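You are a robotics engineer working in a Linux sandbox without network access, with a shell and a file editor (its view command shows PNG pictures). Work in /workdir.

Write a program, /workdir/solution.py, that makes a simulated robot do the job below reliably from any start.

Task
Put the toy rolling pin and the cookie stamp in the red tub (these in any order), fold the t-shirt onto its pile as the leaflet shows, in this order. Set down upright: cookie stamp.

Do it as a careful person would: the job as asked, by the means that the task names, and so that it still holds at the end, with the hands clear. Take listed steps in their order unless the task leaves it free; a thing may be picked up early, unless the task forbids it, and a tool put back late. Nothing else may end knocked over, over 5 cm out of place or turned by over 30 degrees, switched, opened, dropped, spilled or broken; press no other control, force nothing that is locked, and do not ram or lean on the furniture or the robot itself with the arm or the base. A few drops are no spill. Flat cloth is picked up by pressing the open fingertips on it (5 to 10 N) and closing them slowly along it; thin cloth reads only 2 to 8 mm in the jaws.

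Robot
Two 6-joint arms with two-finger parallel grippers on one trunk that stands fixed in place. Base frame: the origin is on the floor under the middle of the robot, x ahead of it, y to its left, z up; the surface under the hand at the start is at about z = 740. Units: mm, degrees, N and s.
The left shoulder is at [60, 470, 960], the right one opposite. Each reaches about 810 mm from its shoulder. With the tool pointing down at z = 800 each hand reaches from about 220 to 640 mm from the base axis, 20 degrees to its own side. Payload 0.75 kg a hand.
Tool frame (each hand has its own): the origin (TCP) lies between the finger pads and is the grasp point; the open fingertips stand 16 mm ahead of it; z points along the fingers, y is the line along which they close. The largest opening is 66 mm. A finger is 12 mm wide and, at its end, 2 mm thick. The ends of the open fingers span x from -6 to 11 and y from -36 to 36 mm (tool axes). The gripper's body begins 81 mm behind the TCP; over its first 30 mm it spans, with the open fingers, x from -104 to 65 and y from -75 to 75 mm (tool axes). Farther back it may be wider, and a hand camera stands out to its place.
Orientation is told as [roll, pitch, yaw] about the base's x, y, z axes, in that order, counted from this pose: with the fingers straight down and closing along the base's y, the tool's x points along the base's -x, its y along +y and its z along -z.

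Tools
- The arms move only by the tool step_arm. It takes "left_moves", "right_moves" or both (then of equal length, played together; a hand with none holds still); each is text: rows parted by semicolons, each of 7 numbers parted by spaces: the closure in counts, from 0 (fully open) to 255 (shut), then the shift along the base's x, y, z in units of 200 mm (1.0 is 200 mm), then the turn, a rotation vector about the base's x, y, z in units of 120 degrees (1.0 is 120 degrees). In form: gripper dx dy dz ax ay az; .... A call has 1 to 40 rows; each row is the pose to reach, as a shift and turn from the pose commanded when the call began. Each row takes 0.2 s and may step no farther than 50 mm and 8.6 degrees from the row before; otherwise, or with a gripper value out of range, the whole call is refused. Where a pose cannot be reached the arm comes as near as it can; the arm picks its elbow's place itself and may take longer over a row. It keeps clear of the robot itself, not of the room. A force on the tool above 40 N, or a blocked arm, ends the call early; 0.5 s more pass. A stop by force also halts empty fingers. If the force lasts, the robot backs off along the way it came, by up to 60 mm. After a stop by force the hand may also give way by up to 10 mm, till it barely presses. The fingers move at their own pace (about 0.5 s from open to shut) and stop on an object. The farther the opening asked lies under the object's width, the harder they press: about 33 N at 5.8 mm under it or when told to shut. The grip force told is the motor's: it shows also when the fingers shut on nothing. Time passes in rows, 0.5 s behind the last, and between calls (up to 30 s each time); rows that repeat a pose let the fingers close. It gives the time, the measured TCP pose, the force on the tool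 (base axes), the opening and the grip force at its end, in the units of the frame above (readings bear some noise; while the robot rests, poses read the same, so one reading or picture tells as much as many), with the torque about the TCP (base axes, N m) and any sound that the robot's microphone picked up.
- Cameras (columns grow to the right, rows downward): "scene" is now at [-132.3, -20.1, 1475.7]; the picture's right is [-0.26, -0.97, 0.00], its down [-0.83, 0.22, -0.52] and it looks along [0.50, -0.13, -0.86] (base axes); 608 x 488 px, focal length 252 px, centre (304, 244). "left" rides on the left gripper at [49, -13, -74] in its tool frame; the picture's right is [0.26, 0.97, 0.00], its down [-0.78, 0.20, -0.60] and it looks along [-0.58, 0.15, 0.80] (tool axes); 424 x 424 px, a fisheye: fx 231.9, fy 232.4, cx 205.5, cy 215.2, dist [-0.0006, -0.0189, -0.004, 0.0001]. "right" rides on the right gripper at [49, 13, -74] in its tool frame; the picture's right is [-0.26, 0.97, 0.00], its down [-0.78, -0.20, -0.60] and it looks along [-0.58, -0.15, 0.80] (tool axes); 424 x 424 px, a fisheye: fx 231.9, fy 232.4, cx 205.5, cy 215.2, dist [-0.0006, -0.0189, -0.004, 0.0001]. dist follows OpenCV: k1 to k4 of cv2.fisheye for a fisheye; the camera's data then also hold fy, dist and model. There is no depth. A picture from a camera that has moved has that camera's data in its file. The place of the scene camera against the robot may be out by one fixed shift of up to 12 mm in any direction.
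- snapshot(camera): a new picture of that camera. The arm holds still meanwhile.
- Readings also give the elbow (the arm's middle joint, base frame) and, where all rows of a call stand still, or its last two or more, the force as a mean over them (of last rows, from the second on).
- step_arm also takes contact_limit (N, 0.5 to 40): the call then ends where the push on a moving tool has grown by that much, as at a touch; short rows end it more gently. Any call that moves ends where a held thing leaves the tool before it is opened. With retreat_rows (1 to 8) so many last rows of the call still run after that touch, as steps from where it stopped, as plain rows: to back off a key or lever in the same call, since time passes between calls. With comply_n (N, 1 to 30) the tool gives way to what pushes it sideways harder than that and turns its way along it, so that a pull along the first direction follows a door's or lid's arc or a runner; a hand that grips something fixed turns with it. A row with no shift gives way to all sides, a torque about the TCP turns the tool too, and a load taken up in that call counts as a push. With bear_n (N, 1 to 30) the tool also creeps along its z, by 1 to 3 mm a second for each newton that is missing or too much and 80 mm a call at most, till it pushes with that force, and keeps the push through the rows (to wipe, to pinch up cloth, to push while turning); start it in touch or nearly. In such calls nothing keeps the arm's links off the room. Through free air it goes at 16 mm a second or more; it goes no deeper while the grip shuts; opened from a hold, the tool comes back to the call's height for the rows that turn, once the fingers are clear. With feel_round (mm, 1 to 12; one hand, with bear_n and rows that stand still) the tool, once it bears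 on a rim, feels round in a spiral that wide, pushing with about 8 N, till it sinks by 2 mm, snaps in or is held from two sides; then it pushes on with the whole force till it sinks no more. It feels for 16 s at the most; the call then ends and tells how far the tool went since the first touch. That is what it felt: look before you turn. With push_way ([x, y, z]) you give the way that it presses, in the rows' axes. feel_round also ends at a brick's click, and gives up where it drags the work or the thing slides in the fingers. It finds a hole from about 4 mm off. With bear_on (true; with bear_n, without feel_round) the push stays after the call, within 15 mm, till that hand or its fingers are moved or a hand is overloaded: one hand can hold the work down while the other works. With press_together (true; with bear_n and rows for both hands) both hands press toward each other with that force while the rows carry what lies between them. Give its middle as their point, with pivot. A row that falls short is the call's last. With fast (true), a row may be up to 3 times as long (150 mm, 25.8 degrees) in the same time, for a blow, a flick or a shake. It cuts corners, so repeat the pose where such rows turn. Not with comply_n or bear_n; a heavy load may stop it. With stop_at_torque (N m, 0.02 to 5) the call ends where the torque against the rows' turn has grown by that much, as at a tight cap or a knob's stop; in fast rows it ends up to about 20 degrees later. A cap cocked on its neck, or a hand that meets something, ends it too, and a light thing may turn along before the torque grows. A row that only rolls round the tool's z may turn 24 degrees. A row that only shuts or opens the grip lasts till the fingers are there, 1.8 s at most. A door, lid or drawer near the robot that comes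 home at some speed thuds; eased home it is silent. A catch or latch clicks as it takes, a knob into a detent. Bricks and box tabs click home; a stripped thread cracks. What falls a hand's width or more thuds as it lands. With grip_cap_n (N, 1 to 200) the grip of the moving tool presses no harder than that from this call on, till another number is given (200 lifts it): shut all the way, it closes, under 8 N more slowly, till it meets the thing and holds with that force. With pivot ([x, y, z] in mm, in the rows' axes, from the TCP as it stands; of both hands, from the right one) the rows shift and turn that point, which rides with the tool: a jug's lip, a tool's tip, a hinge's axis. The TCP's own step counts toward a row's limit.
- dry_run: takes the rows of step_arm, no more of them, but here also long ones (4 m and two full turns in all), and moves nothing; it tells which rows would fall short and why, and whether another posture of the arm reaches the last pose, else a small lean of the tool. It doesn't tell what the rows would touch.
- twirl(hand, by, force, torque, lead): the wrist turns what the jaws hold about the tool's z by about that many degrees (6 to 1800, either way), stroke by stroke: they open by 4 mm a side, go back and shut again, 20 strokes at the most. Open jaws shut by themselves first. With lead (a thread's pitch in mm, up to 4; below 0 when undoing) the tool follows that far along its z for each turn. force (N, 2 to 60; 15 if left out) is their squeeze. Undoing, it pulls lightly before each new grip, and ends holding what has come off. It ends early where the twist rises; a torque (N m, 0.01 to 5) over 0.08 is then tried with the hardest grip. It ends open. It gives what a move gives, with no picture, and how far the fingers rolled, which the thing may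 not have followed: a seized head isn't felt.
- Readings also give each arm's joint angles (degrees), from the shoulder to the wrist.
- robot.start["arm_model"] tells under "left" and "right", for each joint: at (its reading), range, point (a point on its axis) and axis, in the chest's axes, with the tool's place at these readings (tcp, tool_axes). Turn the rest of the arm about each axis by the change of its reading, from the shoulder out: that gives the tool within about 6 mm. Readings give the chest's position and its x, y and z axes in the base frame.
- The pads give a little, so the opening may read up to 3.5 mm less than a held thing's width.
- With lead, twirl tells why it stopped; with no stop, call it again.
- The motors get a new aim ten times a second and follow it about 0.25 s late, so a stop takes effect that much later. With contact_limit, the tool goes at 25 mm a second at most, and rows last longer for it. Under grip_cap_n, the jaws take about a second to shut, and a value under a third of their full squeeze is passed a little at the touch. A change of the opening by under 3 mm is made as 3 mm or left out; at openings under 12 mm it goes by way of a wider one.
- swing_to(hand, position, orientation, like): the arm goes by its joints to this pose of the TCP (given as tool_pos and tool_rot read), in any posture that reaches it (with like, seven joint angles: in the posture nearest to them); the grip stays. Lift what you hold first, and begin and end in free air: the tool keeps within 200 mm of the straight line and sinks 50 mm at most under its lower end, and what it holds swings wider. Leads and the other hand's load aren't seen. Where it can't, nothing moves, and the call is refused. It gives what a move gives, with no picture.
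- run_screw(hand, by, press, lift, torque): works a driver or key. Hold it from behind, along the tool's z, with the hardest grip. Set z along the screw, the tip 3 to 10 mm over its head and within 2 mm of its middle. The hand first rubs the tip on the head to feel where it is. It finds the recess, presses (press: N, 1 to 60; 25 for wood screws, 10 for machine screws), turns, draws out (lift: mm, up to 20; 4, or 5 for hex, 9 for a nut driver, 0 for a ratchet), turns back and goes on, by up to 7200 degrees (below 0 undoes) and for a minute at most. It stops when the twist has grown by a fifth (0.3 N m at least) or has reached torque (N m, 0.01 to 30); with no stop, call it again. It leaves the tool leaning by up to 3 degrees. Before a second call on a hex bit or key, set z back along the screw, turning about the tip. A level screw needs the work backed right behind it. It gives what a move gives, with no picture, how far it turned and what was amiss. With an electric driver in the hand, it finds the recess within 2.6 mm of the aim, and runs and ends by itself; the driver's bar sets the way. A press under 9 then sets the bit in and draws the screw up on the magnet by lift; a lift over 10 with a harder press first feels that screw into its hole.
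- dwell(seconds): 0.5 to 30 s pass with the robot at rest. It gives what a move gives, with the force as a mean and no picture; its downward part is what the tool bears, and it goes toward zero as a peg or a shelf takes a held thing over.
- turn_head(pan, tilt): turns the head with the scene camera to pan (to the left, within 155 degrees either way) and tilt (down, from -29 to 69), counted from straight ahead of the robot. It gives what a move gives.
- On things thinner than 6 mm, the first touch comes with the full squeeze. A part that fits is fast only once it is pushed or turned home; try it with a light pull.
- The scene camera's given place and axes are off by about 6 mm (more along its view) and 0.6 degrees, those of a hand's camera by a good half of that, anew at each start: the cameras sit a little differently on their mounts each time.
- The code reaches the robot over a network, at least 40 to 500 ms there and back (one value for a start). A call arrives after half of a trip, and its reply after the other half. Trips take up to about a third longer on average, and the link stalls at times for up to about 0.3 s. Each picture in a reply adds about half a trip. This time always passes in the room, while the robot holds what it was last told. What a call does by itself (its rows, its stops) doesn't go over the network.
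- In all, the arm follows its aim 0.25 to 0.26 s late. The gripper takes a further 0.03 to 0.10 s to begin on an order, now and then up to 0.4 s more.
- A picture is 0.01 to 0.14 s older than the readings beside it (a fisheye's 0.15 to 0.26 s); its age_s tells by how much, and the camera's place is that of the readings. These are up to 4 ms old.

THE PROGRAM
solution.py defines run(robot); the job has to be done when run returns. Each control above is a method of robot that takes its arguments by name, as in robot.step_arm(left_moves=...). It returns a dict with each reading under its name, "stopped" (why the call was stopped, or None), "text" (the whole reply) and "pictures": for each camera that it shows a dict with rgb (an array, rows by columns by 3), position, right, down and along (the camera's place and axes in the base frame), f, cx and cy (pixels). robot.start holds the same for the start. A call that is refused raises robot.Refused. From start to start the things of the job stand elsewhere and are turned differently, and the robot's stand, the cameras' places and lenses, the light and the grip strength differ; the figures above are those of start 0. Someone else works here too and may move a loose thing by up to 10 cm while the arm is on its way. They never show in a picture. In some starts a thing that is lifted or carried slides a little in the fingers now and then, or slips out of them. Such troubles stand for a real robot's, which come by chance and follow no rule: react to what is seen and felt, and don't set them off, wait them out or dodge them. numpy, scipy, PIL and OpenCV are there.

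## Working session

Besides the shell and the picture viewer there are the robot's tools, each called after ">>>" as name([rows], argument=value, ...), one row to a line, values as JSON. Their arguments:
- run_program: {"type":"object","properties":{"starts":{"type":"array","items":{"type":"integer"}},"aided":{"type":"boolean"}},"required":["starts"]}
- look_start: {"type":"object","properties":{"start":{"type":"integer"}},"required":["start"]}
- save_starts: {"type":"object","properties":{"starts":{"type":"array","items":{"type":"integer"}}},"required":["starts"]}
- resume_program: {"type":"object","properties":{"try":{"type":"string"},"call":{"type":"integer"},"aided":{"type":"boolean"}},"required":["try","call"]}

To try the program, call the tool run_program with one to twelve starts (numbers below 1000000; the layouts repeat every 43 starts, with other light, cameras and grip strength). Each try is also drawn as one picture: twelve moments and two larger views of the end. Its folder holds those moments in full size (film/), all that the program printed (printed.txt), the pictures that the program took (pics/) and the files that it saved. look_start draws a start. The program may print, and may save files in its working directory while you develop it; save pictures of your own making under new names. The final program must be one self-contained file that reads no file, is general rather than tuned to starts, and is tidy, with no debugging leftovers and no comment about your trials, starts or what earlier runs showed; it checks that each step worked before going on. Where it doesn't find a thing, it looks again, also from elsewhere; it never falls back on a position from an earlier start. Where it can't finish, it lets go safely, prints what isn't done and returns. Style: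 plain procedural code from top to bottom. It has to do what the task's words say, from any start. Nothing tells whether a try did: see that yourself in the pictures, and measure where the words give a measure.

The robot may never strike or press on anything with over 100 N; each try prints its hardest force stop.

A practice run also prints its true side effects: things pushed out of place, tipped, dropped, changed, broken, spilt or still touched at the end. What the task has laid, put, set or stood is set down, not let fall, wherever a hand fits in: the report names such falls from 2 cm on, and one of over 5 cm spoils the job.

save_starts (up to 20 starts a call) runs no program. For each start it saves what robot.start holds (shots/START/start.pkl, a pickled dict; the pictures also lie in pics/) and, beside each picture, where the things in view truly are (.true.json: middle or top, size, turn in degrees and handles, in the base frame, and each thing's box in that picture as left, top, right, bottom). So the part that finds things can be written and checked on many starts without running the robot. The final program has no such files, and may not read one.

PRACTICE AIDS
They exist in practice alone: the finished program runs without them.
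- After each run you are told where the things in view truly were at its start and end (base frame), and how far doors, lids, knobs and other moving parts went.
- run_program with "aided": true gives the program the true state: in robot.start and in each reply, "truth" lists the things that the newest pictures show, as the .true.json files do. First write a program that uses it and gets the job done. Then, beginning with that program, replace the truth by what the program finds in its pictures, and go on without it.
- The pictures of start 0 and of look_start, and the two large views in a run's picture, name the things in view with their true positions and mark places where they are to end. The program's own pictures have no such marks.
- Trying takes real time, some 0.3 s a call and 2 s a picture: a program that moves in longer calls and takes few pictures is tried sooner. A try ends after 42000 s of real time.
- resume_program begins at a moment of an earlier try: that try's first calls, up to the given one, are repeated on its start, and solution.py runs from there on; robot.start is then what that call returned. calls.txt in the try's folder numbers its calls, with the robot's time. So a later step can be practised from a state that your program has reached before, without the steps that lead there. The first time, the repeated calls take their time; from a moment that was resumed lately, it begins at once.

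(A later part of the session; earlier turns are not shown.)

View /workdir/v/a.png

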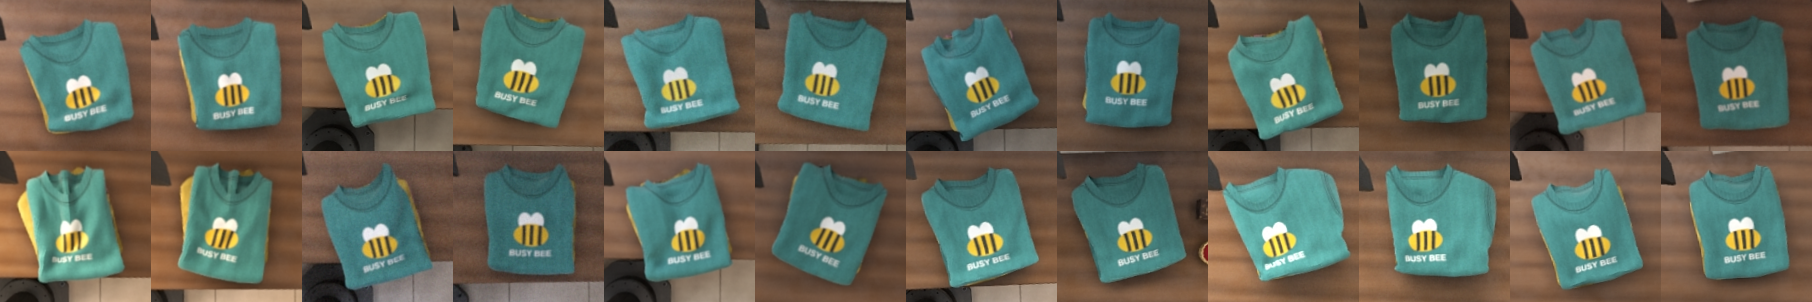

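```bash
cd /workdir && ls && cat mk.sh && wc -l src/* && cat src/d_shirt*
```

```text
__pycache__
al.sh
avg.py
avg2.py
cal.py
cal2.py
ce.py
d_shirt_L.py.bak
default_job.txt
dev.py
e1.py
e10.py
e11.py
e2.py
e3.py
e4.py
e5.py
e6.py
e7.py
e8.py
e9.py
ed.py
fake.py
fk.py
g.sh
gp.py
gr.py
h.sh
hm.py
jm.py
jm2.py
jm3.py
jm4.py
job.py
job134.q
job134.txt
job_push.txt
job_tub.txt
k1.txt
lg.sh
lib.py
lib_old.py
log.txt
matches.png
mk.sh
mq.sh
mt.py
multi.py
oc.py
off.py
pc.py
pf.py
pf2.py
pf3.py
pf4.py
pics
pl.sh
pp.py
pp.sh
pv.py
q
r.sh
reg.py
reg2.py
reg3.py
reg4.py
rt.py
runs
seq.py
sh.py
sheet.py
shots
solution.py
src
src_027
src_043
src_046
src_049
src_066
src_068
src_080
src_097
src_final
st.py
stage.py
start0
strips.py
sz.sh
t1.py
t2.py
t3.py
t4.py
t5.py
t6.py
t7.py
t_held.py
t_in.py
t_st.py
tab.py
tiles.py
tk.sh
tl.py
tl2.py
tubseq.py
v
views.py
wb.py
wb2.py
wb3.py
wb4.py
wid.py
#!/bin/bash
cd /workdir
cat src/[a-e]_*.py > solution.py
[ "$1" = final ] || cat src/z_dev.py >> solution.py
python3 -m py_compile solution.py
  275 src/a_base.py
  167 src/b_vision.py
   66 src/c_calib.py
  233 src/c_toys.py
  422 src/d_shirt.py
   47 src/e_run.py
  232 src/z_dev.py
 1442 total
# ---------------------------------------------------------------- cloth

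# The hands' way as they lay the strip down: to the right, height, and what each mm of further width adds to these.
TO_AND_FRO = ((3, 362, 2, 0), (18, 300, 2, 0), (188, 140, 1, 1), (138, 115, 0.85, 0.8),
              (92, 75, 0.55, 0.5), (43, 40, 0.25, 0.2), (0, 18, 0, 0))
HEM_GRIP, SHOULDER_GRIP = (20, 74), (357, 76)
STRIP_WIDTH = 154
# The hands' way as they lay the doubled strip on the pile: along the pile from its middle, and height over it.
ONTO_PILE = ((105, 203), (100, 177), (33, 124), (-31, 66), (-75, 18))
PINCH_LEANS, CARRY_LEANS = (25, 20), (30, 29)
BITE = 54  # the jaws' opening for the strip; from a smaller pleat its lowest plies slip out
MOST_WIDTH, MOST_SIDE = 201, 112
FLANK = 9  # the head camera sees the folded shirt's left flank as part of its top


def trace_shirt(camera, z):
    """The outline of the largest teal patch on the table, and those of the print in it."""
    middle, half, grain = at((450, -200), z), 400, 1.5
    patch = (plan_view(camera, tealness(camera), middle, half, grain) > 0.5).astype(np.uint8)
    contours, family = cv2.findContours(patch, cv2.RETR_CCOMP, cv2.CHAIN_APPROX_NONE)
    if not contours:
        return None
    areas = [cv2.contourArea(contour) * grain**2 for contour in contours]
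    largest = np.argmax(areas)
    chosen = [largest] + [i for i, parent in enumerate(family[0, :, 3]) if parent == largest and areas[i] > 300]
    outlines = [middle + grain * np.c_[contours[i][:, 0, ::-1] - half, np.zeros(len(contours[i]))] for i in chosen]
    return SimpleNamespace(outlines=outlines, points=outlines[0], fit=areas[largest] / 25000)


def shirt_outlines(z):
    return search("t-shirt", lambda camera: trace_shirt(camera, z)).outlines


def edge(points, along, outward, start, end):
    """Middle and heading of the outline's outward side between two shares of its length."""
    length, out = points @ along, points @ outward
    share = (length - length.min()) / np.ptp(length)
    stretch = (share > start) & (share < end)
    side = stretch & (out > (out[stretch].min() + out[stretch].max()) / 2)
    slope = np.polyfit(length[side], out[side], 1)[0]
    return points[side].mean(0), heading(along + slope * outward)


def flat_shirt(camera, origin, guess, yaw, shift, twist, radius):
    """Where the spread shirt's point origin lies, and which way its collar points."""
    shape = [SHIRT[0] - at(origin, 0)]
    found = match(camera, tealness(camera), shape, at(guess, CLOTH + 1), yaw, shift, twist, radius)
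    found.place = at(found.place, CLOTH)
    found.outlines = [found.place + shape[0] @ turn(found.yaw * UP).T]
    found.point = lambda u, v: found.place + (u - origin[0]) * unit(found.yaw) + (v - origin[1]) * unit(found.yaw + 90)
    return found


def find_flat_shirt():
    return search("t-shirt", lambda camera: flat_shirt(camera, (200, 0), at((500, -150), 0), 0, 250, 45, 300))


def outward_side(hand, point, yaw):
    """Of the two level directions square to the jaws' travel, the one away from the shoulder."""
    outward = bearing(hand, point)
    return unit(outward + wrap(yaw - outward, 180))


def grip_pose(hand, point, yaw, opening, most_lean, least_lean=0):
    """A pose with both fingertips flat on the cloth, turned from yaw only as far as reach needs."""
    to_outward = wrap(bearing(hand, point) - yaw, 180)
    for share in np.linspace(0, 1, 21):
        angle = yaw + share * to_outward
        for lean in range(least_lean, (most_lean if share < 1 else 44) + 1):
            pose = way(at(point, TABLE - 10), angle, lean * outward_side(hand, point, angle), opening)
            if slack(hand, pose) >= 0:
                break
        if slack(hand, pose) >= 0:
            break
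    pose[2] = point[2] + 8 * np.sin(np.radians(lean))
    return pose


def hover(grips, outlines):
    """Bring the fingers just over their places and shift these to where the cloth is seen from there.

    Gives that shift, or None if the cloth is not there.
    """
    move({hand: [pose + np.r_[height * UP, 0, 0, 0, 0] for height in (80, 28 + span(pose[4:6]))]
          for hand, pose in grips.items()}, step=45)
    shifts, weights = [], []
    for hand, pose in grips.items():
        camera, point = look(hand), at(pose, max(outlines[0][0, 2], CLOTH + 3))
        shape = [(outline - point) * (1, 1, 0) for outline in outlines]
        shape[0] = np.vstack([shape[0], shape[0] + (CLOTH + 3 - point[2]) * UP]) if point[2] > CLOTH + 5 else shape[0]
        seen = match(camera, tealness(camera), shape, point, 0, 30, 8, 95 if len(shape) == 1 else 135, blur=5)
        shifts.append(seen.place - point)
        weights.append(max(seen.fit - 0.5, 0))
    if not any(weights):
        return None
    shift = np.average(shifts, 0, weights)
    for pose in grips.values():
        pose[:3] += shift
    return shift


def press(grips, force):
    """Lower the fingers onto the cloth; gives the points to aim at so that they press with that force."""
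    move({hand: [way(pose[:3] + 14 * UP), way(pose[:3] - 5 * UP)] for hand, pose in grips.items()}, step=10, touching=True)
    return {hand: here(hand) - UP * np.clip((force - state.reply[hand + "_wrist_force"][2]) / 0.7, -3, 12) for hand in grips}


def pinch(grips, nudges, thickness=2.7, force=9):
    """Pinch the cloth through all its plies; a hand that catches too few tries again, shifted by its nudge."""
    empty = dict(grips)
    for attempt, enough in enumerate((thickness, 0.9 * thickness, 1.4)):
        low = press(empty, force + 2 * attempt)
        closing = ((0, 1), (1.2, 0.75), (0, 0.5), (1.2, 0.25), (0, 0), (-1.2, 0), (-2.4, 0), (-3.6, 0))
        if not move({hand: [way(low[hand] - deeper * UP, opening=share * pose[6]) for deeper, share in closing]
                     for hand, pose in empty.items()}, step=12, pressing=True):
            move({hand: [way(opening=0), way(), way()] for hand in empty}, pressing=True)
        empty = {hand: pose for hand, pose in empty.items() if gap(hand) < enough}
        if not empty:
            return
        for hand, pose in empty.items():
            pose += np.r_[nudges[hand], 0, 0, 0, 4]
        move({hand: [way(opening=pose[6]), way(), way(at(here(hand), pose[2] + 20)), way(pose[:3] + 20 * UP)]
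              for hand, pose in empty.items()}, step=20)
    raise Trouble("the t-shirt could not be pinched")


def carry(ways, step):
    move(ways, step)
    if state.reply["stopped"] or min(gap(hand) for hand in ways) < 1:
        raise Trouble("the t-shirt did not stay in the fingers")


def let_go(away, opening=26):
    """Open the jaws and draw the fingers out of the cloth, each hand toward its own side."""
    ways = {}
    for hand, side in away.items():
        point = here(hand)
        inward = np.clip(0.15 * (reach(hand, point) - 400), -20, 40) * unit(bearing(hand, point) + 180)
        ways[hand] = [way(opening=opening), way(point + 0.5 * UP), way(point + 12 * side + 12 * UP),
                      way(point + 20 * side + 48 * UP), way(point + 20 * side + inward + 115 * UP)]
    move(ways, step=25, touching=True)


def take_hem(shirt):
    """Pinch the hem at the left fold line, first sliding the shirt nearer where the left hand could not hold it well.

    Gives the shirt as it then lies, and the hand's pose.
    """
    slid = False
    for _ in range(4):
        fold = shirt.point(*HEM_GRIP)
        shift = np.array([-np.clip(fold[0] - 290, 0, 31), -68 - fold[1], 0])
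        if slid or shift[1] < 15:
            grips = {"left": grip_pose("left", fold, shirt.yaw, 40, 25)}
            if hover(grips, shirt.outlines) is not None:
                pinch(grips, {"left": 6 * unit(shirt.yaw)})
                return shirt, grips["left"]
        else:
            spot = shirt.point(36, 122)
            grips = {"left": grip_pose("left", spot, bearing("left", spot), 40, 42)}
            slid = hover(grips, shirt.outlines) is not None
            if slid:
                low, pose = press(grips, 7)["left"], grips["left"]
                end = way(low - 4 * UP + 1.1 * shift, pose[3] - 0.12 * shift[1], 0.6 * at(pose[4:6], 0))
                move({"left": [way(low), end]}, step=14, pressing=True)
        shirt = find_flat_shirt()
    raise Trouble("the t-shirt's hem is not where it was seen")


def take_shoulder(shirt, hem):
    """Draw the shirt by its hem within the right hand's reach and pinch the shoulder at the same fold line."""
    shoulder = shirt.point(*SHOULDER_GRIP)
    pull = np.clip(1.4 * (reach("right", shoulder) - 650), 0, max(hem[0] - 280, 0)) * unit(heading(hem[:3] - shoulder))
    carry({"left": [way(at(hem, CLOTH + 14) + pull, lean=25 * unit(bearing("left", hem[:3] + pull)))]}, step=20)
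    for shift in 50, 120:
        shirt = flat_shirt(look("scene"), (337, -60), shirt.point(337, -60) + pull, shirt.yaw, shift, 20, 200)
        grips = {"right": grip_pose("right", shirt.point(*SHOULDER_GRIP), shirt.yaw + 22, 40, 36)}
        if hover(grips, shirt.outlines) is not None:
            pinch(grips, {"right": -9 * unit(shirt.yaw)})
            return grips["right"]
        park("right")
    raise Trouble("the t-shirt's shoulder is not where it was seen")


def held_widths():
    """The strip's width at each of the hands that hold its left edge, or None if it is not in view."""
    hem, line = here("left"), here("right") - here("left")
    seen = trace_shirt(look("scene"), CLOTH + 8)
    if seen is None:
        return None
    along, leftward = ((seen.points - hem) @ unit(heading(line) + angle) for angle in (0, 90))
    stations = [station for station in range(20, 280, 15) if np.any(np.abs(along - station) < 4)]
    if len(stations) < 12:
        return None
    cuts = [leftward[np.abs(along - station) < 4] for station in stations]
    slope, right = theilslopes([cut.min() for cut in cuts], stations, method="joint")[:2]
    left = np.median([cut.max() for cut in cuts[6:]])
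    return left - right - slope * np.array([0, span(line)])


def laying_place(near, half, tub):
    """Middle and heading for the strip's left edge: as far to the left as the tub and the right hand's reach allow."""
    places = []
    for yaw in range(0, -15, -2):
        slope, far = np.tan(np.radians(yaw)), near + 2 * half * unit(yaw)[0]
        by_reach = SHOULDER["right"][1] + np.sqrt(730**2 - (far - SHOULDER["right"][0]) ** 2) - slope * (far - near)
        by_tub = tub.place[1] - 104 - slope * (tub.place[0] - 105 - near)
        places.append((at((near, min(by_reach, by_tub)), CLOTH) + half * unit(yaw), yaw))
    return max(places, key=lambda place: place[0][1])


def fold_sides_in(tub):
    """Lift the shirt by one fold line and lay it down to and fro, so that both sides turn to its back."""
    shirt = find_flat_shirt()
    end_x = max(shirt.point(0, 0)[0] - 30, 310)
    shirt, left = take_hem(shirt)
    right = take_shoulder(shirt, left)
    hem, shoulder, clear = read_pose("left")[:3], right[:3], at(state.pose["left"][4:6], 0)
    start, half, first_yaw = (hem + shoulder) / 2, span(shoulder - hem) / 2 + 1, heading(shoulder - hem)
    end, last_yaw = laying_place(end_x, half, tub)

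    def line(middle, yaw, out, height, left_lean):
        """Both hands' poses, each so far to the right of a line and so high over it."""
        ends = at(middle, CLOTH) + np.outer((-half, half), unit(yaw)) + np.outer(out, unit(yaw - 90)) + np.outer(height, UP)
        centre, taut = ends.mean(0), half * (ends[1] - ends[0]) / np.linalg.norm(ends[1] - ends[0])
        turned = heading(taut) - first_yaw
        return way(centre - taut, left[3] + turned, left_lean), way(centre + taut, right[3] + turned, 0)

    lift = [line(start, first_yaw, out, height, clear) for out, height in ((0, 40), (30, 160), (40, 290))]
    wider = np.array([-1.0, 8])
    for attempt in range(4):
        lay = [line(end, last_yaw, out + more_out * wider, height + more_up * wider, 25 * unit(-70))
               for out, height, more_out, more_up in TO_AND_FRO]
        for lines in lift + lay[:1], lay[1:]:
            carry(dict(zip(HANDS, zip(*lines))), step=26)
        widths = held_widths()
        if widths is None or np.abs(widths - STRIP_WIDTH).max() < 6 + 2 * attempt:
            break
        lift, wider = lay[-2:0:-1], np.clip(wider + 0.6 * (STRIP_WIDTH - widths), -25, 45)
    let_go({hand: unit(last_yaw + 90) for hand in HANDS})


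def measure_strip():
    """Axis, width and ends of the shirt with its sides folded in."""
    outlines = shirt_outlines(CLOTH + 10)
    outline = outlines[0]
    (left, left_yaw), (right, right_yaw) = (edge(outline, unit(0), unit(side), 0.2, 0.8) for side in (90, -90))
    yaw, middle = (left_yaw + right_yaw) / 2, at((left + right) / 2, CLOTH + 2)
    along = (outline - middle) @ unit(yaw)
    return SimpleNamespace(outlines=outlines, yaw=yaw, width=(left - right) @ unit(yaw + 90),
                           near=middle + along.min() * unit(yaw), far=middle + along.max() * unit(yaw))


def across(centre, yaw, half, leans, opening=None):
    """Poses for both hands on a line across the shirt, leaning toward each other."""
    return [way(centre + half * side + 8 * np.sin(np.radians(lean)) * UP, yaw - 90, -lean * side, opening)
            for side, lean in zip((unit(yaw + 90), unit(yaw - 90)), leans)]


def laying_lines(pile, half):
    """The hands' way down onto the pile, kept within the left hand's reach, and how far that bends it."""
    lines, bent = [], 0
    for along, height in ONTO_PILE:
        centre = at(pile.place + along * unit(pile.yaw), PILE_TOP + height)
        left = centre + half * unit(pile.yaw + 90)
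        short = max(reach("left", left) - min(751.5 + 0.25 * height, 785), 0)
        lines.append(across(centre - short * unit(bearing("left", left)), pile.yaw, half, CARRY_LEANS))
        bent = max(bent, short)
    return lines, bent


def fold_onto_pile(strip, pile):
    """Lift the strip by its middle and lay it on the pile, so that the hem comes to lie under the collar.

    The fingers hold the turned-in sides near their inner edges, or these would swing out as they hang.
    """
    if laying_lines(pile, 40)[1] > 40:
        raise Trouble("the pile could not be brought within reach of both hands")
    along = unit(strip.yaw)
    middle = (strip.near + strip.far) / 2 + 5 * along
    grips = dict(zip(HANDS, across(middle, strip.yaw, max(strip.width - 121, 35), PINCH_LEANS, BITE)))
    grips["left"] = grip_pose("left", at(grips["left"], CLOTH + 2), strip.yaw - 90, BITE, PINCH_LEANS[0] + 1, PINCH_LEANS[0])
    shift = hover(grips, strip.outlines)
    if shift is None:
        raise Trouble("the half-folded t-shirt is not where it was seen")
    pile = SimpleNamespace(place=pile.place + shift + 3 * unit(pile.yaw + 90), yaw=pile.yaw)
    pinch(grips, {"left": 5 * unit(strip.yaw + 90), "right": 7 * unit(strip.yaw - 90)}, thickness=5.6, force=10)
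    middle, half = (grips["left"] + grips["right"])[:3] / 2, span(grips["left"] - grips["right"]) / 2 + 5
    lift = [across(at(middle + out * along, CLOTH + height), strip.yaw, half, leans)
            for out, height, leans in ((0, 40, PINCH_LEANS), (10, 140, CARRY_LEANS), (-15, 240, CARRY_LEANS))]
    carry(dict(zip(HANDS, zip(*lift + laying_lines(pile, half)[0]))), step=45)
    let_go({hand: -unit(pile.yaw) for hand in HANDS}, opening=30)


def folded_outline(pile):
    """The folded shirt's outline, along and across the pile from its middle."""
    return (shirt_outlines(PACKET_TOP)[0] - pile.place) * (1, 1, 0) @ turn(pile.yaw * UP)


def pat_flat(pile):
    """Pat the folded shirt all over with the fingertips, so that no pleat or rolled sleeve stands up. Gives its outline."""
    right, left = np.percentile(folded_outline(pile)[:, 1], (12, 88))
    ways = []
    for along, order in (52, 1), (-5, -1), (-74, 1):
        for aside in np.linspace(right + 28, left - FLANK - 28, 3)[::order]:
            spot = pile.place + along * unit(pile.yaw) + aside * unit(pile.yaw + 90)
            ways += [way(at(spot, PILE_TOP + height), pile.yaw, 0, 26) for height in (60, 36, 20, 9, 9, 40, 60)]
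    move({"right": [way(ways[0][:3] + 50 * UP, pile.yaw)] + ways}, touching=True)
    return folded_outline(pile)


def square_up(pile):
    """Pat the folded shirt flat and, while it is too wide, nudge in the side that stands out more. Gives its outline."""
    outline = pat_flat(pile)
    for deepest in 54, 48, 42:
        left, right = outline[:, 1].max() - FLANK, -outline[:, 1].min()
        if left + right < MOST_WIDTH and max(left, right) < MOST_SIDE:
            break
        facing = 90 if right > left else -90
        out, inward = outline @ unit(-facing), unit(pile.yaw + facing)
        middle = pile.place + np.clip(outline[out > out.max() - 15, 0].mean(), -50, 45) * unit(pile.yaw)
        path = ((out.max() + 12, 100), (out.max() + 12, -10), (100, -10), (92, 5), (deepest, 8), (95, 15), (105, 110))
        move({"right": [way(at(middle - off * inward, PILE_TOP + height), pile.yaw + facing, 30 * inward, 50)
                        for off, height in path]}, step=20, touching=True)
        outline = pat_flat(pile)
    return outline


# ---------------------------------------------------------------- the pile
# The left hand cannot reach the pile's place, so the pile is pushed to the shirt and afterwards back.

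def find_pile(guess=(420, -520), shift=260):
    pile = search("pile", lambda camera: match(camera, yellowness(camera), PILE, at(guess, PILE_TOP - 13), 0, shift, 50, 150))
    pile.yaw -= 2.5
    return pile


def feel_down(hand):
    """Lower the fingertips in small steps until they touch; gives their height."""
    for z in TABLE + 8, TABLE + 4, TABLE, TABLE - 4:
        if not go(hand, at(here(hand), z), step=12, touching=True) or state.reply[hand + "_wrist_force"][2] > 7:
            break
    return read_pose(hand)[2]


def push_pile(pile, goal, facing, most, clearance, lean):
    """Push the pile with the open fingertips at most so far along a smooth curve to the goal.

    The fingers feel for the table first and stay just over it, or they would ride up the lowest shirt.
    facing is the way of the push, counted from the collar's. Gives the pose that the pile should then have.
    """
    normal, twist, chord = pile.yaw + facing, goal.yaw - pile.yaw, goal.place - pile.place
    off = wrap(heading(chord) - normal - twist / 2)
    skew, length = np.clip(off, -8, 8), span(chord)
    shares, pace = np.linspace(0, min(most / length, 1), 5), min(most, length) / 4
    bow = (off - skew) * np.clip(length / 50 - 1, 0, 1)
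    bends = np.clip(np.diff(twist * shares + 6 * bow * shares * (1 - shares)), -0.4 * pace, 0.4 * pace)
    offset = np.clip(220 * bends.mean() / pace + 3 * skew, -28, 28)
    place, side = at(pile.place, TABLE + 8), 102 if facing == 180 else 90

    def fingers(back, height=0):
        point = place - (side + back) * unit(normal) + offset * unit(normal - 90) + height * UP
        return way(point, normal - 180 if facing == 180 else normal, lean * unit(normal), OPEN)

    for room, highest in (clearance, TABLE + 14), (clearance + 12, TABLE + 25):
        move({"right": [fingers(room, height) for height in (130, 45)]}, step=48)
        felt = feel_down("right")
        if felt < highest:
            break
    else:
        return pile
    place[2] = felt + np.clip(TABLE + 10 - felt, -1, 1)
    ways = [fingers(room), fingers(0)]
    for bend in bends:
        place, normal = place + pace * unit(normal + 1.5 * skew + bend / 2), normal + bend
        ways.append(fingers(0))
    move({"right": ways + [fingers(room), fingers(room + 8, 110)]}, step=15, touching=True)
    return SimpleNamespace(place=at(place, pile.place[2]), yaw=normal - facing)


def steer_pile(pile, goal, near_enough, facing, clearance, lean, find):
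    """Push the pile sideways to the goal in stages, allowing each time for how it strayed before."""
    strayed, turned = np.zeros(3), 0
    for stage in range(7):
        remaining = (goal.place[1] - pile.place[1]) * np.sign(facing)
        if remaining < near_enough:
            break
        target = SimpleNamespace(place=goal.place - strayed * (1, 0, 0), yaw=goal.yaw - turned)
        most = min(0.6 * remaining, 110) if remaining > 60 else remaining - 2
        expected = push_pile(pile, target, facing, most, clearance if stage == 0 else max(clearance, 28), lean)
        pile = find(expected)
        strayed = 0.4 * strayed + 0.5 * np.clip(pile.place - expected.place, -15, 15)
        turned = 0.4 * turned + 0.5 * np.clip(pile.yaw - expected.yaw, -7, 7)
    return pile


def fetch_pile(pile, strip):
    """Bring the pile beside the strip, turned so that both hands reach all over it."""
    beside = strip.outlines[0][np.abs(strip.outlines[0][:, 0] - 405) < 50]
    goal = SimpleNamespace(place=at((376, beside[:, 1].min() - 112), pile.place[2]), yaw=17)
    for _ in range(3):
        pile = steer_pile(pile, goal, 10, 90, 15, 15, lambda expected: find_pile(expected.place, 100))
        if laying_lines(pile, 40)[1] < 18 or pile.place[0] < goal.place[0] + 10:
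            break
        pile = find_pile(push_pile(pile, goal, 180, pile.place[0] - goal.place[0], 25, 15).place, 100)
    return pile


def return_pile(pile, home, outline):
    """Push the pile back to its place, following it by the outline of the shirt on top, or else by its own."""
    def find(expected):
        if outline is None:
            return find_pile(expected.place, 100)
        top = at(expected.place, PACKET_TOP)
        found = search("pile", lambda camera: match(camera, tealness(camera), [outline], top, expected.yaw, 90, 40, 150))
        return SimpleNamespace(place=at(found.place, home.place[2]), yaw=found.yaw)

    pile = steer_pile(pile, home, 17, -90, 38, 30, find)
    if span(home.place - pile.place) > 40 or abs(home.yaw - pile.yaw) > 22:
        raise Trouble("the pile is not back in its place")
```

```bash
cd /workdir && cat src/a_base* src/e_run*
```

```text
"""Put the rolling pin and the cookie stamp in the red tub, then fold the t-shirt onto its pile.

Lengths are in mm, angles in degrees, forces in N, all in the robot's base frame.
"""
from itertools import product
from types import SimpleNamespace

import cv2
import numpy as np
from scipy.optimize import least_squares
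from scipy.spatial.transform import Rotation
from scipy.stats import theilslopes

HANDS = ("left", "right")
SHOULDER = {"left": np.array([60.0, 470, 960]), "right": np.array([60.0, -470, 960])}
PARKED = {"left": (300, 440, 980), "right": (300, -620, 980)}
UPPER_ARM, FOREARM, WRIST_TO_TCP, TCP_TO_TIPS = 306, 300, 200, 16
FINGERS_DOWN = np.diag([-1.0, 1, -1])
UP = np.array([0, 0, 1.0])
OPEN = 66

TABLE = 740
CLOTH = TABLE + 2
PILE_TOP = TABLE + 41
PACKET_TOP = PILE_TOP + 14
TUB_FLOOR = TABLE + 4
TUB_RIM = TABLE + 45

state = SimpleNamespace()


class Trouble(Exception):
    """A step did not work and cannot be put right."""


# ---------------------------------------------------------------- geometry

def unit(angle):
    return np.array([np.cos(np.radians(angle)), np.sin(np.radians(angle)), 0])


def heading(vector):
    return np.degrees(np.arctan2(vector[1], vector[0]))


def span(vector):
    """Length of the level part of a vector."""
    return np.hypot(vector[0], vector[1])


def wrap(angle, period=360):
    return (angle + period / 2) % period - period / 2


def at(point, z):
    return np.array([point[0], point[1], z], float)


def turn(rotation_vector):
    return Rotation.from_rotvec(rotation_vector, degrees=True).as_matrix()


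def turn_between(first, second):
    return Rotation.from_matrix(second @ first.T).as_rotvec(degrees=True)


def bearing(hand, point):
    return heading(point[:3] - SHOULDER[hand])


def reach(hand, point):
    return span(point[:3] - SHOULDER[hand])


# ---------------------------------------------------------------- arms
# A pose is [x, y, z, yaw, lean x, lean y, opening]: where the fingertips are, how the hand is
# turned about the vertical, which way and how far the fingers point out of it, and the jaws' gap.

def way(point=None, yaw=None, lean=None, opening=None):
    """A waypoint; what is left out stays as it was."""
    pose = np.full(7, np.nan)
    if point is not None:
        pose[:3] = point
    if yaw is not None:
        pose[3] = yaw
    if lean is not None:
        pose[4:6] = np.broadcast_to(lean, 3)[:2]
    if opening is not None:
        pose[6] = opening
    return pose


def tool_frame(pose):
    axes = turn([pose[5], -pose[4], 0]) @ turn(pose[3] * UP) @ FINGERS_DOWN
    return pose[:3] - TCP_TO_TIPS * axes[:, 2], axes


def read_frame(hand):
    axes = Rotation.from_euler("xyz", state.reply[hand + "_tool_rot"], degrees=True).as_matrix() @ FINGERS_DOWN
    return np.array(state.reply[hand + "_tool_pos"], float), axes


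def read_pose(hand):
    """The hand's true pose, by its reading and its joints' known errors."""
    tcp, axes = read_frame(hand)
    rotation, shift = bend(hand, tcp, axes, state.errors[hand])
    tcp, axes = rotation @ tcp + shift, rotation @ axes
    fingers = axes[:, 2]
    lean = np.degrees(np.arccos(np.clip(-fingers[2], -1, 1))) * unit(heading(fingers))
    level = turn([lean[1], -lean[0], 0]).T @ axes @ FINGERS_DOWN
    tips = tcp + TCP_TO_TIPS * fingers
    outward = bearing(hand, tips)
    return way(tips, outward + wrap(heading(level[:, 0]) - outward), lean, gap(hand))


def gap(hand):
    return state.reply[hand + "_gripper_width"]


def here(hand):
    """Where the fingertips were last sent."""
    return state.pose[hand][:3].copy()


def slack(hand, pose):
    """How far inside its reach the wrist is at this pose."""
    tilt = np.radians(span(pose[4:6]))
    fingers = np.sin(tilt) * unit(heading(pose[4:6])) - np.cos(tilt) * UP
    wrist = pose[:3] - (WRIST_TO_TCP + TCP_TO_TIPS) * fingers - SHOULDER[hand]
    stretched = 593 - np.linalg.norm(wrist)
    lowered = 298 - np.hypot(max(span(wrist) - 301, 0), wrist[2] - 54)
    return min(stretched, lowered) if wrist[2] < 92 else stretched


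def lean_to_reach(hand, pose):
    """The further outward lean that brings a pose within reach, or nearest to it."""
    outward = unit(bearing(hand, pose))[:2]
    limit = np.clip(55 + 0.4 * (pose[2] - TABLE - 20), 55, 84)
    best, most = 0, -np.inf
    for extra in range(88):
        leaning = pose.copy()
        leaning[4:6] += extra * outward
        if most >= 0 or span(leaning[4:6]) > limit:
            break
        room = slack(hand, leaning)
        if room > most:
            best, most = extra, room
    return best


def arm_angles(hand, tcp, axes):
    """Swing, upper arm elevation and elbow bend at this tool frame, and the wrist's level reach."""
    wrist = tcp - WRIST_TO_TCP * axes[:, 2] - SHOULDER[hand]
    out, length = span(wrist), min(np.linalg.norm(wrist), UPPER_ARM + FOREARM - 0.1)
    upper = np.arctan2(wrist[2], out) + np.arccos((UPPER_ARM**2 + length**2 - FOREARM**2) / (2 * UPPER_ARM * length))
    fore = np.arctan2(wrist[2] - UPPER_ARM * np.sin(upper), out - UPPER_ARM * np.cos(upper))
    return np.array([heading(wrist), np.degrees(upper), np.degrees(upper - fore)]), out


def bend(hand, tcp, axes, angles):
    """The rotation and shift that small turns of the six joints give to all that rides on the hand."""
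    (swing, upper, _), _ = arm_angles(hand, tcp, axes)
    shoulder, wrist, hinge = SHOULDER[hand], tcp - WRIST_TO_TCP * axes[:, 2], unit(swing - 90)
    elbow = shoulder + UPPER_ARM * (np.cos(np.radians(upper)) * unit(swing) + np.sin(np.radians(upper)) * UP)
    joints = ((UP, shoulder), (hinge, shoulder), (-hinge, elbow),
              (wrist - elbow, wrist), (np.cross(wrist - elbow, axes[:, 2]), wrist), (axes[:, 2], wrist))
    rotation, shift = np.eye(3), np.zeros(3)
    for (axis, pivot), angle in zip(joints, angles):
        step = turn(angle * axis / np.linalg.norm(axis))
        rotation, shift = rotation @ step, shift + rotation @ (pivot - step @ pivot)
    return rotation, shift


def aim(hand, pose, drag):
    """The tool frame to ask for so that the soft joints truly settle at this pose.

    drag tells for each big joint, from -1 to 1, which way it last moved against its friction.
    """
    tcp, axes = tool_frame(pose)
    load = arm_angles(hand, tcp, axes)[1] / 500
    lead = np.array([0, 1.5 * load, -0.35]) + drag * np.array([0.15, 0.55 + 0.65 * load, 0.45])
    rotation, shift = bend(hand, tcp, axes, np.r_[lead, 0, 0, 0] - state.errors[hand])
    return rotation @ tcp + shift, rotation @ axes


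def resync(hand):
    """Take the hand's reading as its pose, as after a stop."""
    state.pose[hand][:6] = read_pose(hand)[:6]
    state.sent[hand] = aim(hand, state.pose[hand], state.drag[hand] / 2)


def row_text(frames):
    """step_arm rows that lead from the first (tcp, axes, opening) through the others."""
    start, start_axes, _ = frames[0]
    rows = []
    for tcp, axes, opening in frames[1:]:
        numbers = np.r_[(tcp - start) / 200, turn_between(start_axes, axes) / 120]
        rows.append(" ".join([str(round(255 * (1 - opening / OPEN)))] + [f"{n:.5f}" for n in numbers]))
    return ";".join(rows)


def play(poses, touching, pressing):
    """Send one list of poses a hand, in step; false if the arms were stopped on the way."""
    frames = {hand: [(*state.sent[hand], 0)] for hand in poses}
    for together in zip(*poses.values()):
        steps = {}
        for hand, pose in zip(poses, together):
            if not pressing:
                moved = arm_angles(hand, *tool_frame(pose))[0] - arm_angles(hand, *tool_frame(state.pose[hand]))[0]
                state.drag[hand] = np.clip(state.drag[hand] + moved / 0.3, -1, 1)
            state.pose[hand] = pose.copy()
            tcp, axes = aim(hand, pose, state.drag[hand])
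            steps[hand] = tcp - frames[hand][-1][0], turn_between(frames[hand][-1][1], axes)
        parts = 1 + int(max(max(np.linalg.norm(d) / 49.5, np.linalg.norm(r) / 8.5) for d, r in steps.values()))
        for hand, (shift, rotation) in steps.items():
            for _ in range(parts):
                tcp, axes, _ = frames[hand][-1]
                frames[hand].append((tcp + shift / parts, turn(rotation / parts) @ axes, state.pose[hand][6]))
    for first in range(0, len(next(iter(frames.values()))) - 1, 40):
        moves = {hand + "_moves": row_text(frames[hand][first:first + 41]) for hand in poses}
        state.reply = state.robot.step_arm(**moves)
        if state.reply["stopped"] or "out of reach" in state.reply["text"]:
            for hand in poses:
                resync(hand)
            return False
    for hand in poses:
        tcp, axes, _ = frames[hand][-1]
        state.sent[hand] = tcp + (0 if touching or pressing else read_pose(hand)[:3] - here(hand)), axes
    return True


def move(ways, step=40, touching=False, pressing=False):
    """Lead the hands through their waypoints together, leaning outward where reach calls for it.

    In free air the error that is left is made up for in the next move; touching and pressing
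    moves keep theirs, since it is what pushes.
    """
    legs, fine = len(next(iter(ways.values()))), 12
    ticks = np.arange(legs * fine + 1)
    tracks, cost = {}, np.full(legs * fine, 1e-6)
    for hand, waypoints in ways.items():
        keys = [state.pose[hand]]
        for waypoint in waypoints:
            keys.append(np.where(np.isnan(waypoint), keys[-1], waypoint))
        track = np.stack([np.interp(ticks, ticks[::fine], column) for column in np.transpose(keys)], 1)
        needed = np.array([0] + [lean_to_reach(hand, pose) for pose in track[1:]], float)
        gone = np.r_[0, np.cumsum(np.linalg.norm(np.diff(track[:, :3], axis=0), axis=1))]
        eased = np.max(needed - 0.3 * np.abs(gone[:, None] - gone), 1)
        eased = np.minimum(eased, np.minimum(0.6 * gone, needed[-1] + 0.6 * (gone[-1] - gone)))
        for pose, extra in zip(track, np.maximum(needed, eased)):
            pose[4:6] += extra * unit(bearing(hand, pose))[:2]
        frames = [tool_frame(pose) for pose in track]
        for i, ((tcp, axes), (next_tcp, next_axes)) in enumerate(zip(frames, frames[1:])):
            cost[i] = max(cost[i], np.linalg.norm(next_tcp - tcp) / step, np.linalg.norm(turn_between(axes, next_axes)) / 8)
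        tracks[hand] = track
    stops = []
    for leg in range(legs):
        spent = np.r_[0, np.cumsum(cost[leg * fine:(leg + 1) * fine])]
        rows = max(1, int(np.ceil(spent[-1] - 0.02)))
        stops += list(leg * fine + np.interp(np.arange(1, rows + 1) / rows * spent[-1], spent, ticks[:fine + 1]))
    poses = {hand: np.stack([np.interp(stops, ticks, column) for column in track.T], 1) for hand, track in tracks.items()}
    return play(poses, touching, pressing)


def go(hand, point=None, yaw=None, lean=None, opening=None, **how):
    return move({hand: [way(point, yaw, lean, opening)]}, **how)


def park(*hands):
    """Raise the hands and take them out of the head camera's view of the table."""
    away = [hand for hand in hands if np.linalg.norm(here(hand) - PARKED[hand]) > 1]
    if away:
        move({hand: [way(at(here(hand), max(here(hand)[2], TABLE + 130))), way(PARKED[hand], 0, 0)] for hand in away}, step=48)


# ---------------------------------------------------------------- the job

def begin(robot):
    state.robot, state.reply = robot, robot.start
    state.gains = {name: colour_gains(camera["rgb"]) for name, camera in robot.start["pictures"].items()}
    state.errors, state.head_error = {hand: np.zeros(6) for hand in HANDS}, np.zeros(3)
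    state.pose = {hand: read_pose(hand) for hand in HANDS}
    state.drag = {hand: np.zeros(3) for hand in HANDS}
    state.sent = {hand: aim(hand, state.pose[hand], 0) for hand in HANDS}


def clear_hands():
    """Lower what the hands still hold, let go of it and take them away."""
    shut = [hand for hand in HANDS if state.pose[hand][6] == 0]
    if shut:
        move({hand: [way(at(here(hand), min(here(hand)[2], PILE_TOP + 20)))] for hand in shut}, step=25, touching=True)
        move({hand: [way(opening=45), way()] for hand in shut}, touching=True)
    park(*HANDS)


def fold_shirt(tub):
    fold_sides_in(tub)
    strip, home = measure_strip(), find_pile()
    if abs(strip.width - PILE_SIZE[1] + 15) > 35:
        raise Trouble("the t-shirt's sides did not fold in")
    pile, outline = fetch_pile(home, strip), None
    try:
        fold_onto_pile(measure_strip(), pile)
        outline = square_up(pile)
    finally:
        clear_hands()
        return_pile(pile, home, outline)
    if np.abs(np.r_[outline.max(0)[:2], -outline.min(0)[:2]] - np.tile(PILE_SIZE / 2, 2)).max() > 28:
        raise Trouble("the t-shirt does not lie square on its pile")


def run(robot):
    begin(robot)
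    to_do = ["put the toys in the tub", "fold the t-shirt onto its pile"]
    try:
        calibrate()
        tub = put_toys_in_tub()
        to_do.pop(0)
        fold_shirt(tub)
    except (Trouble, robot.Refused) as trouble:
        print(f"Not done: {'; '.join(to_do)} ({trouble}).")
    clear_hands()
```

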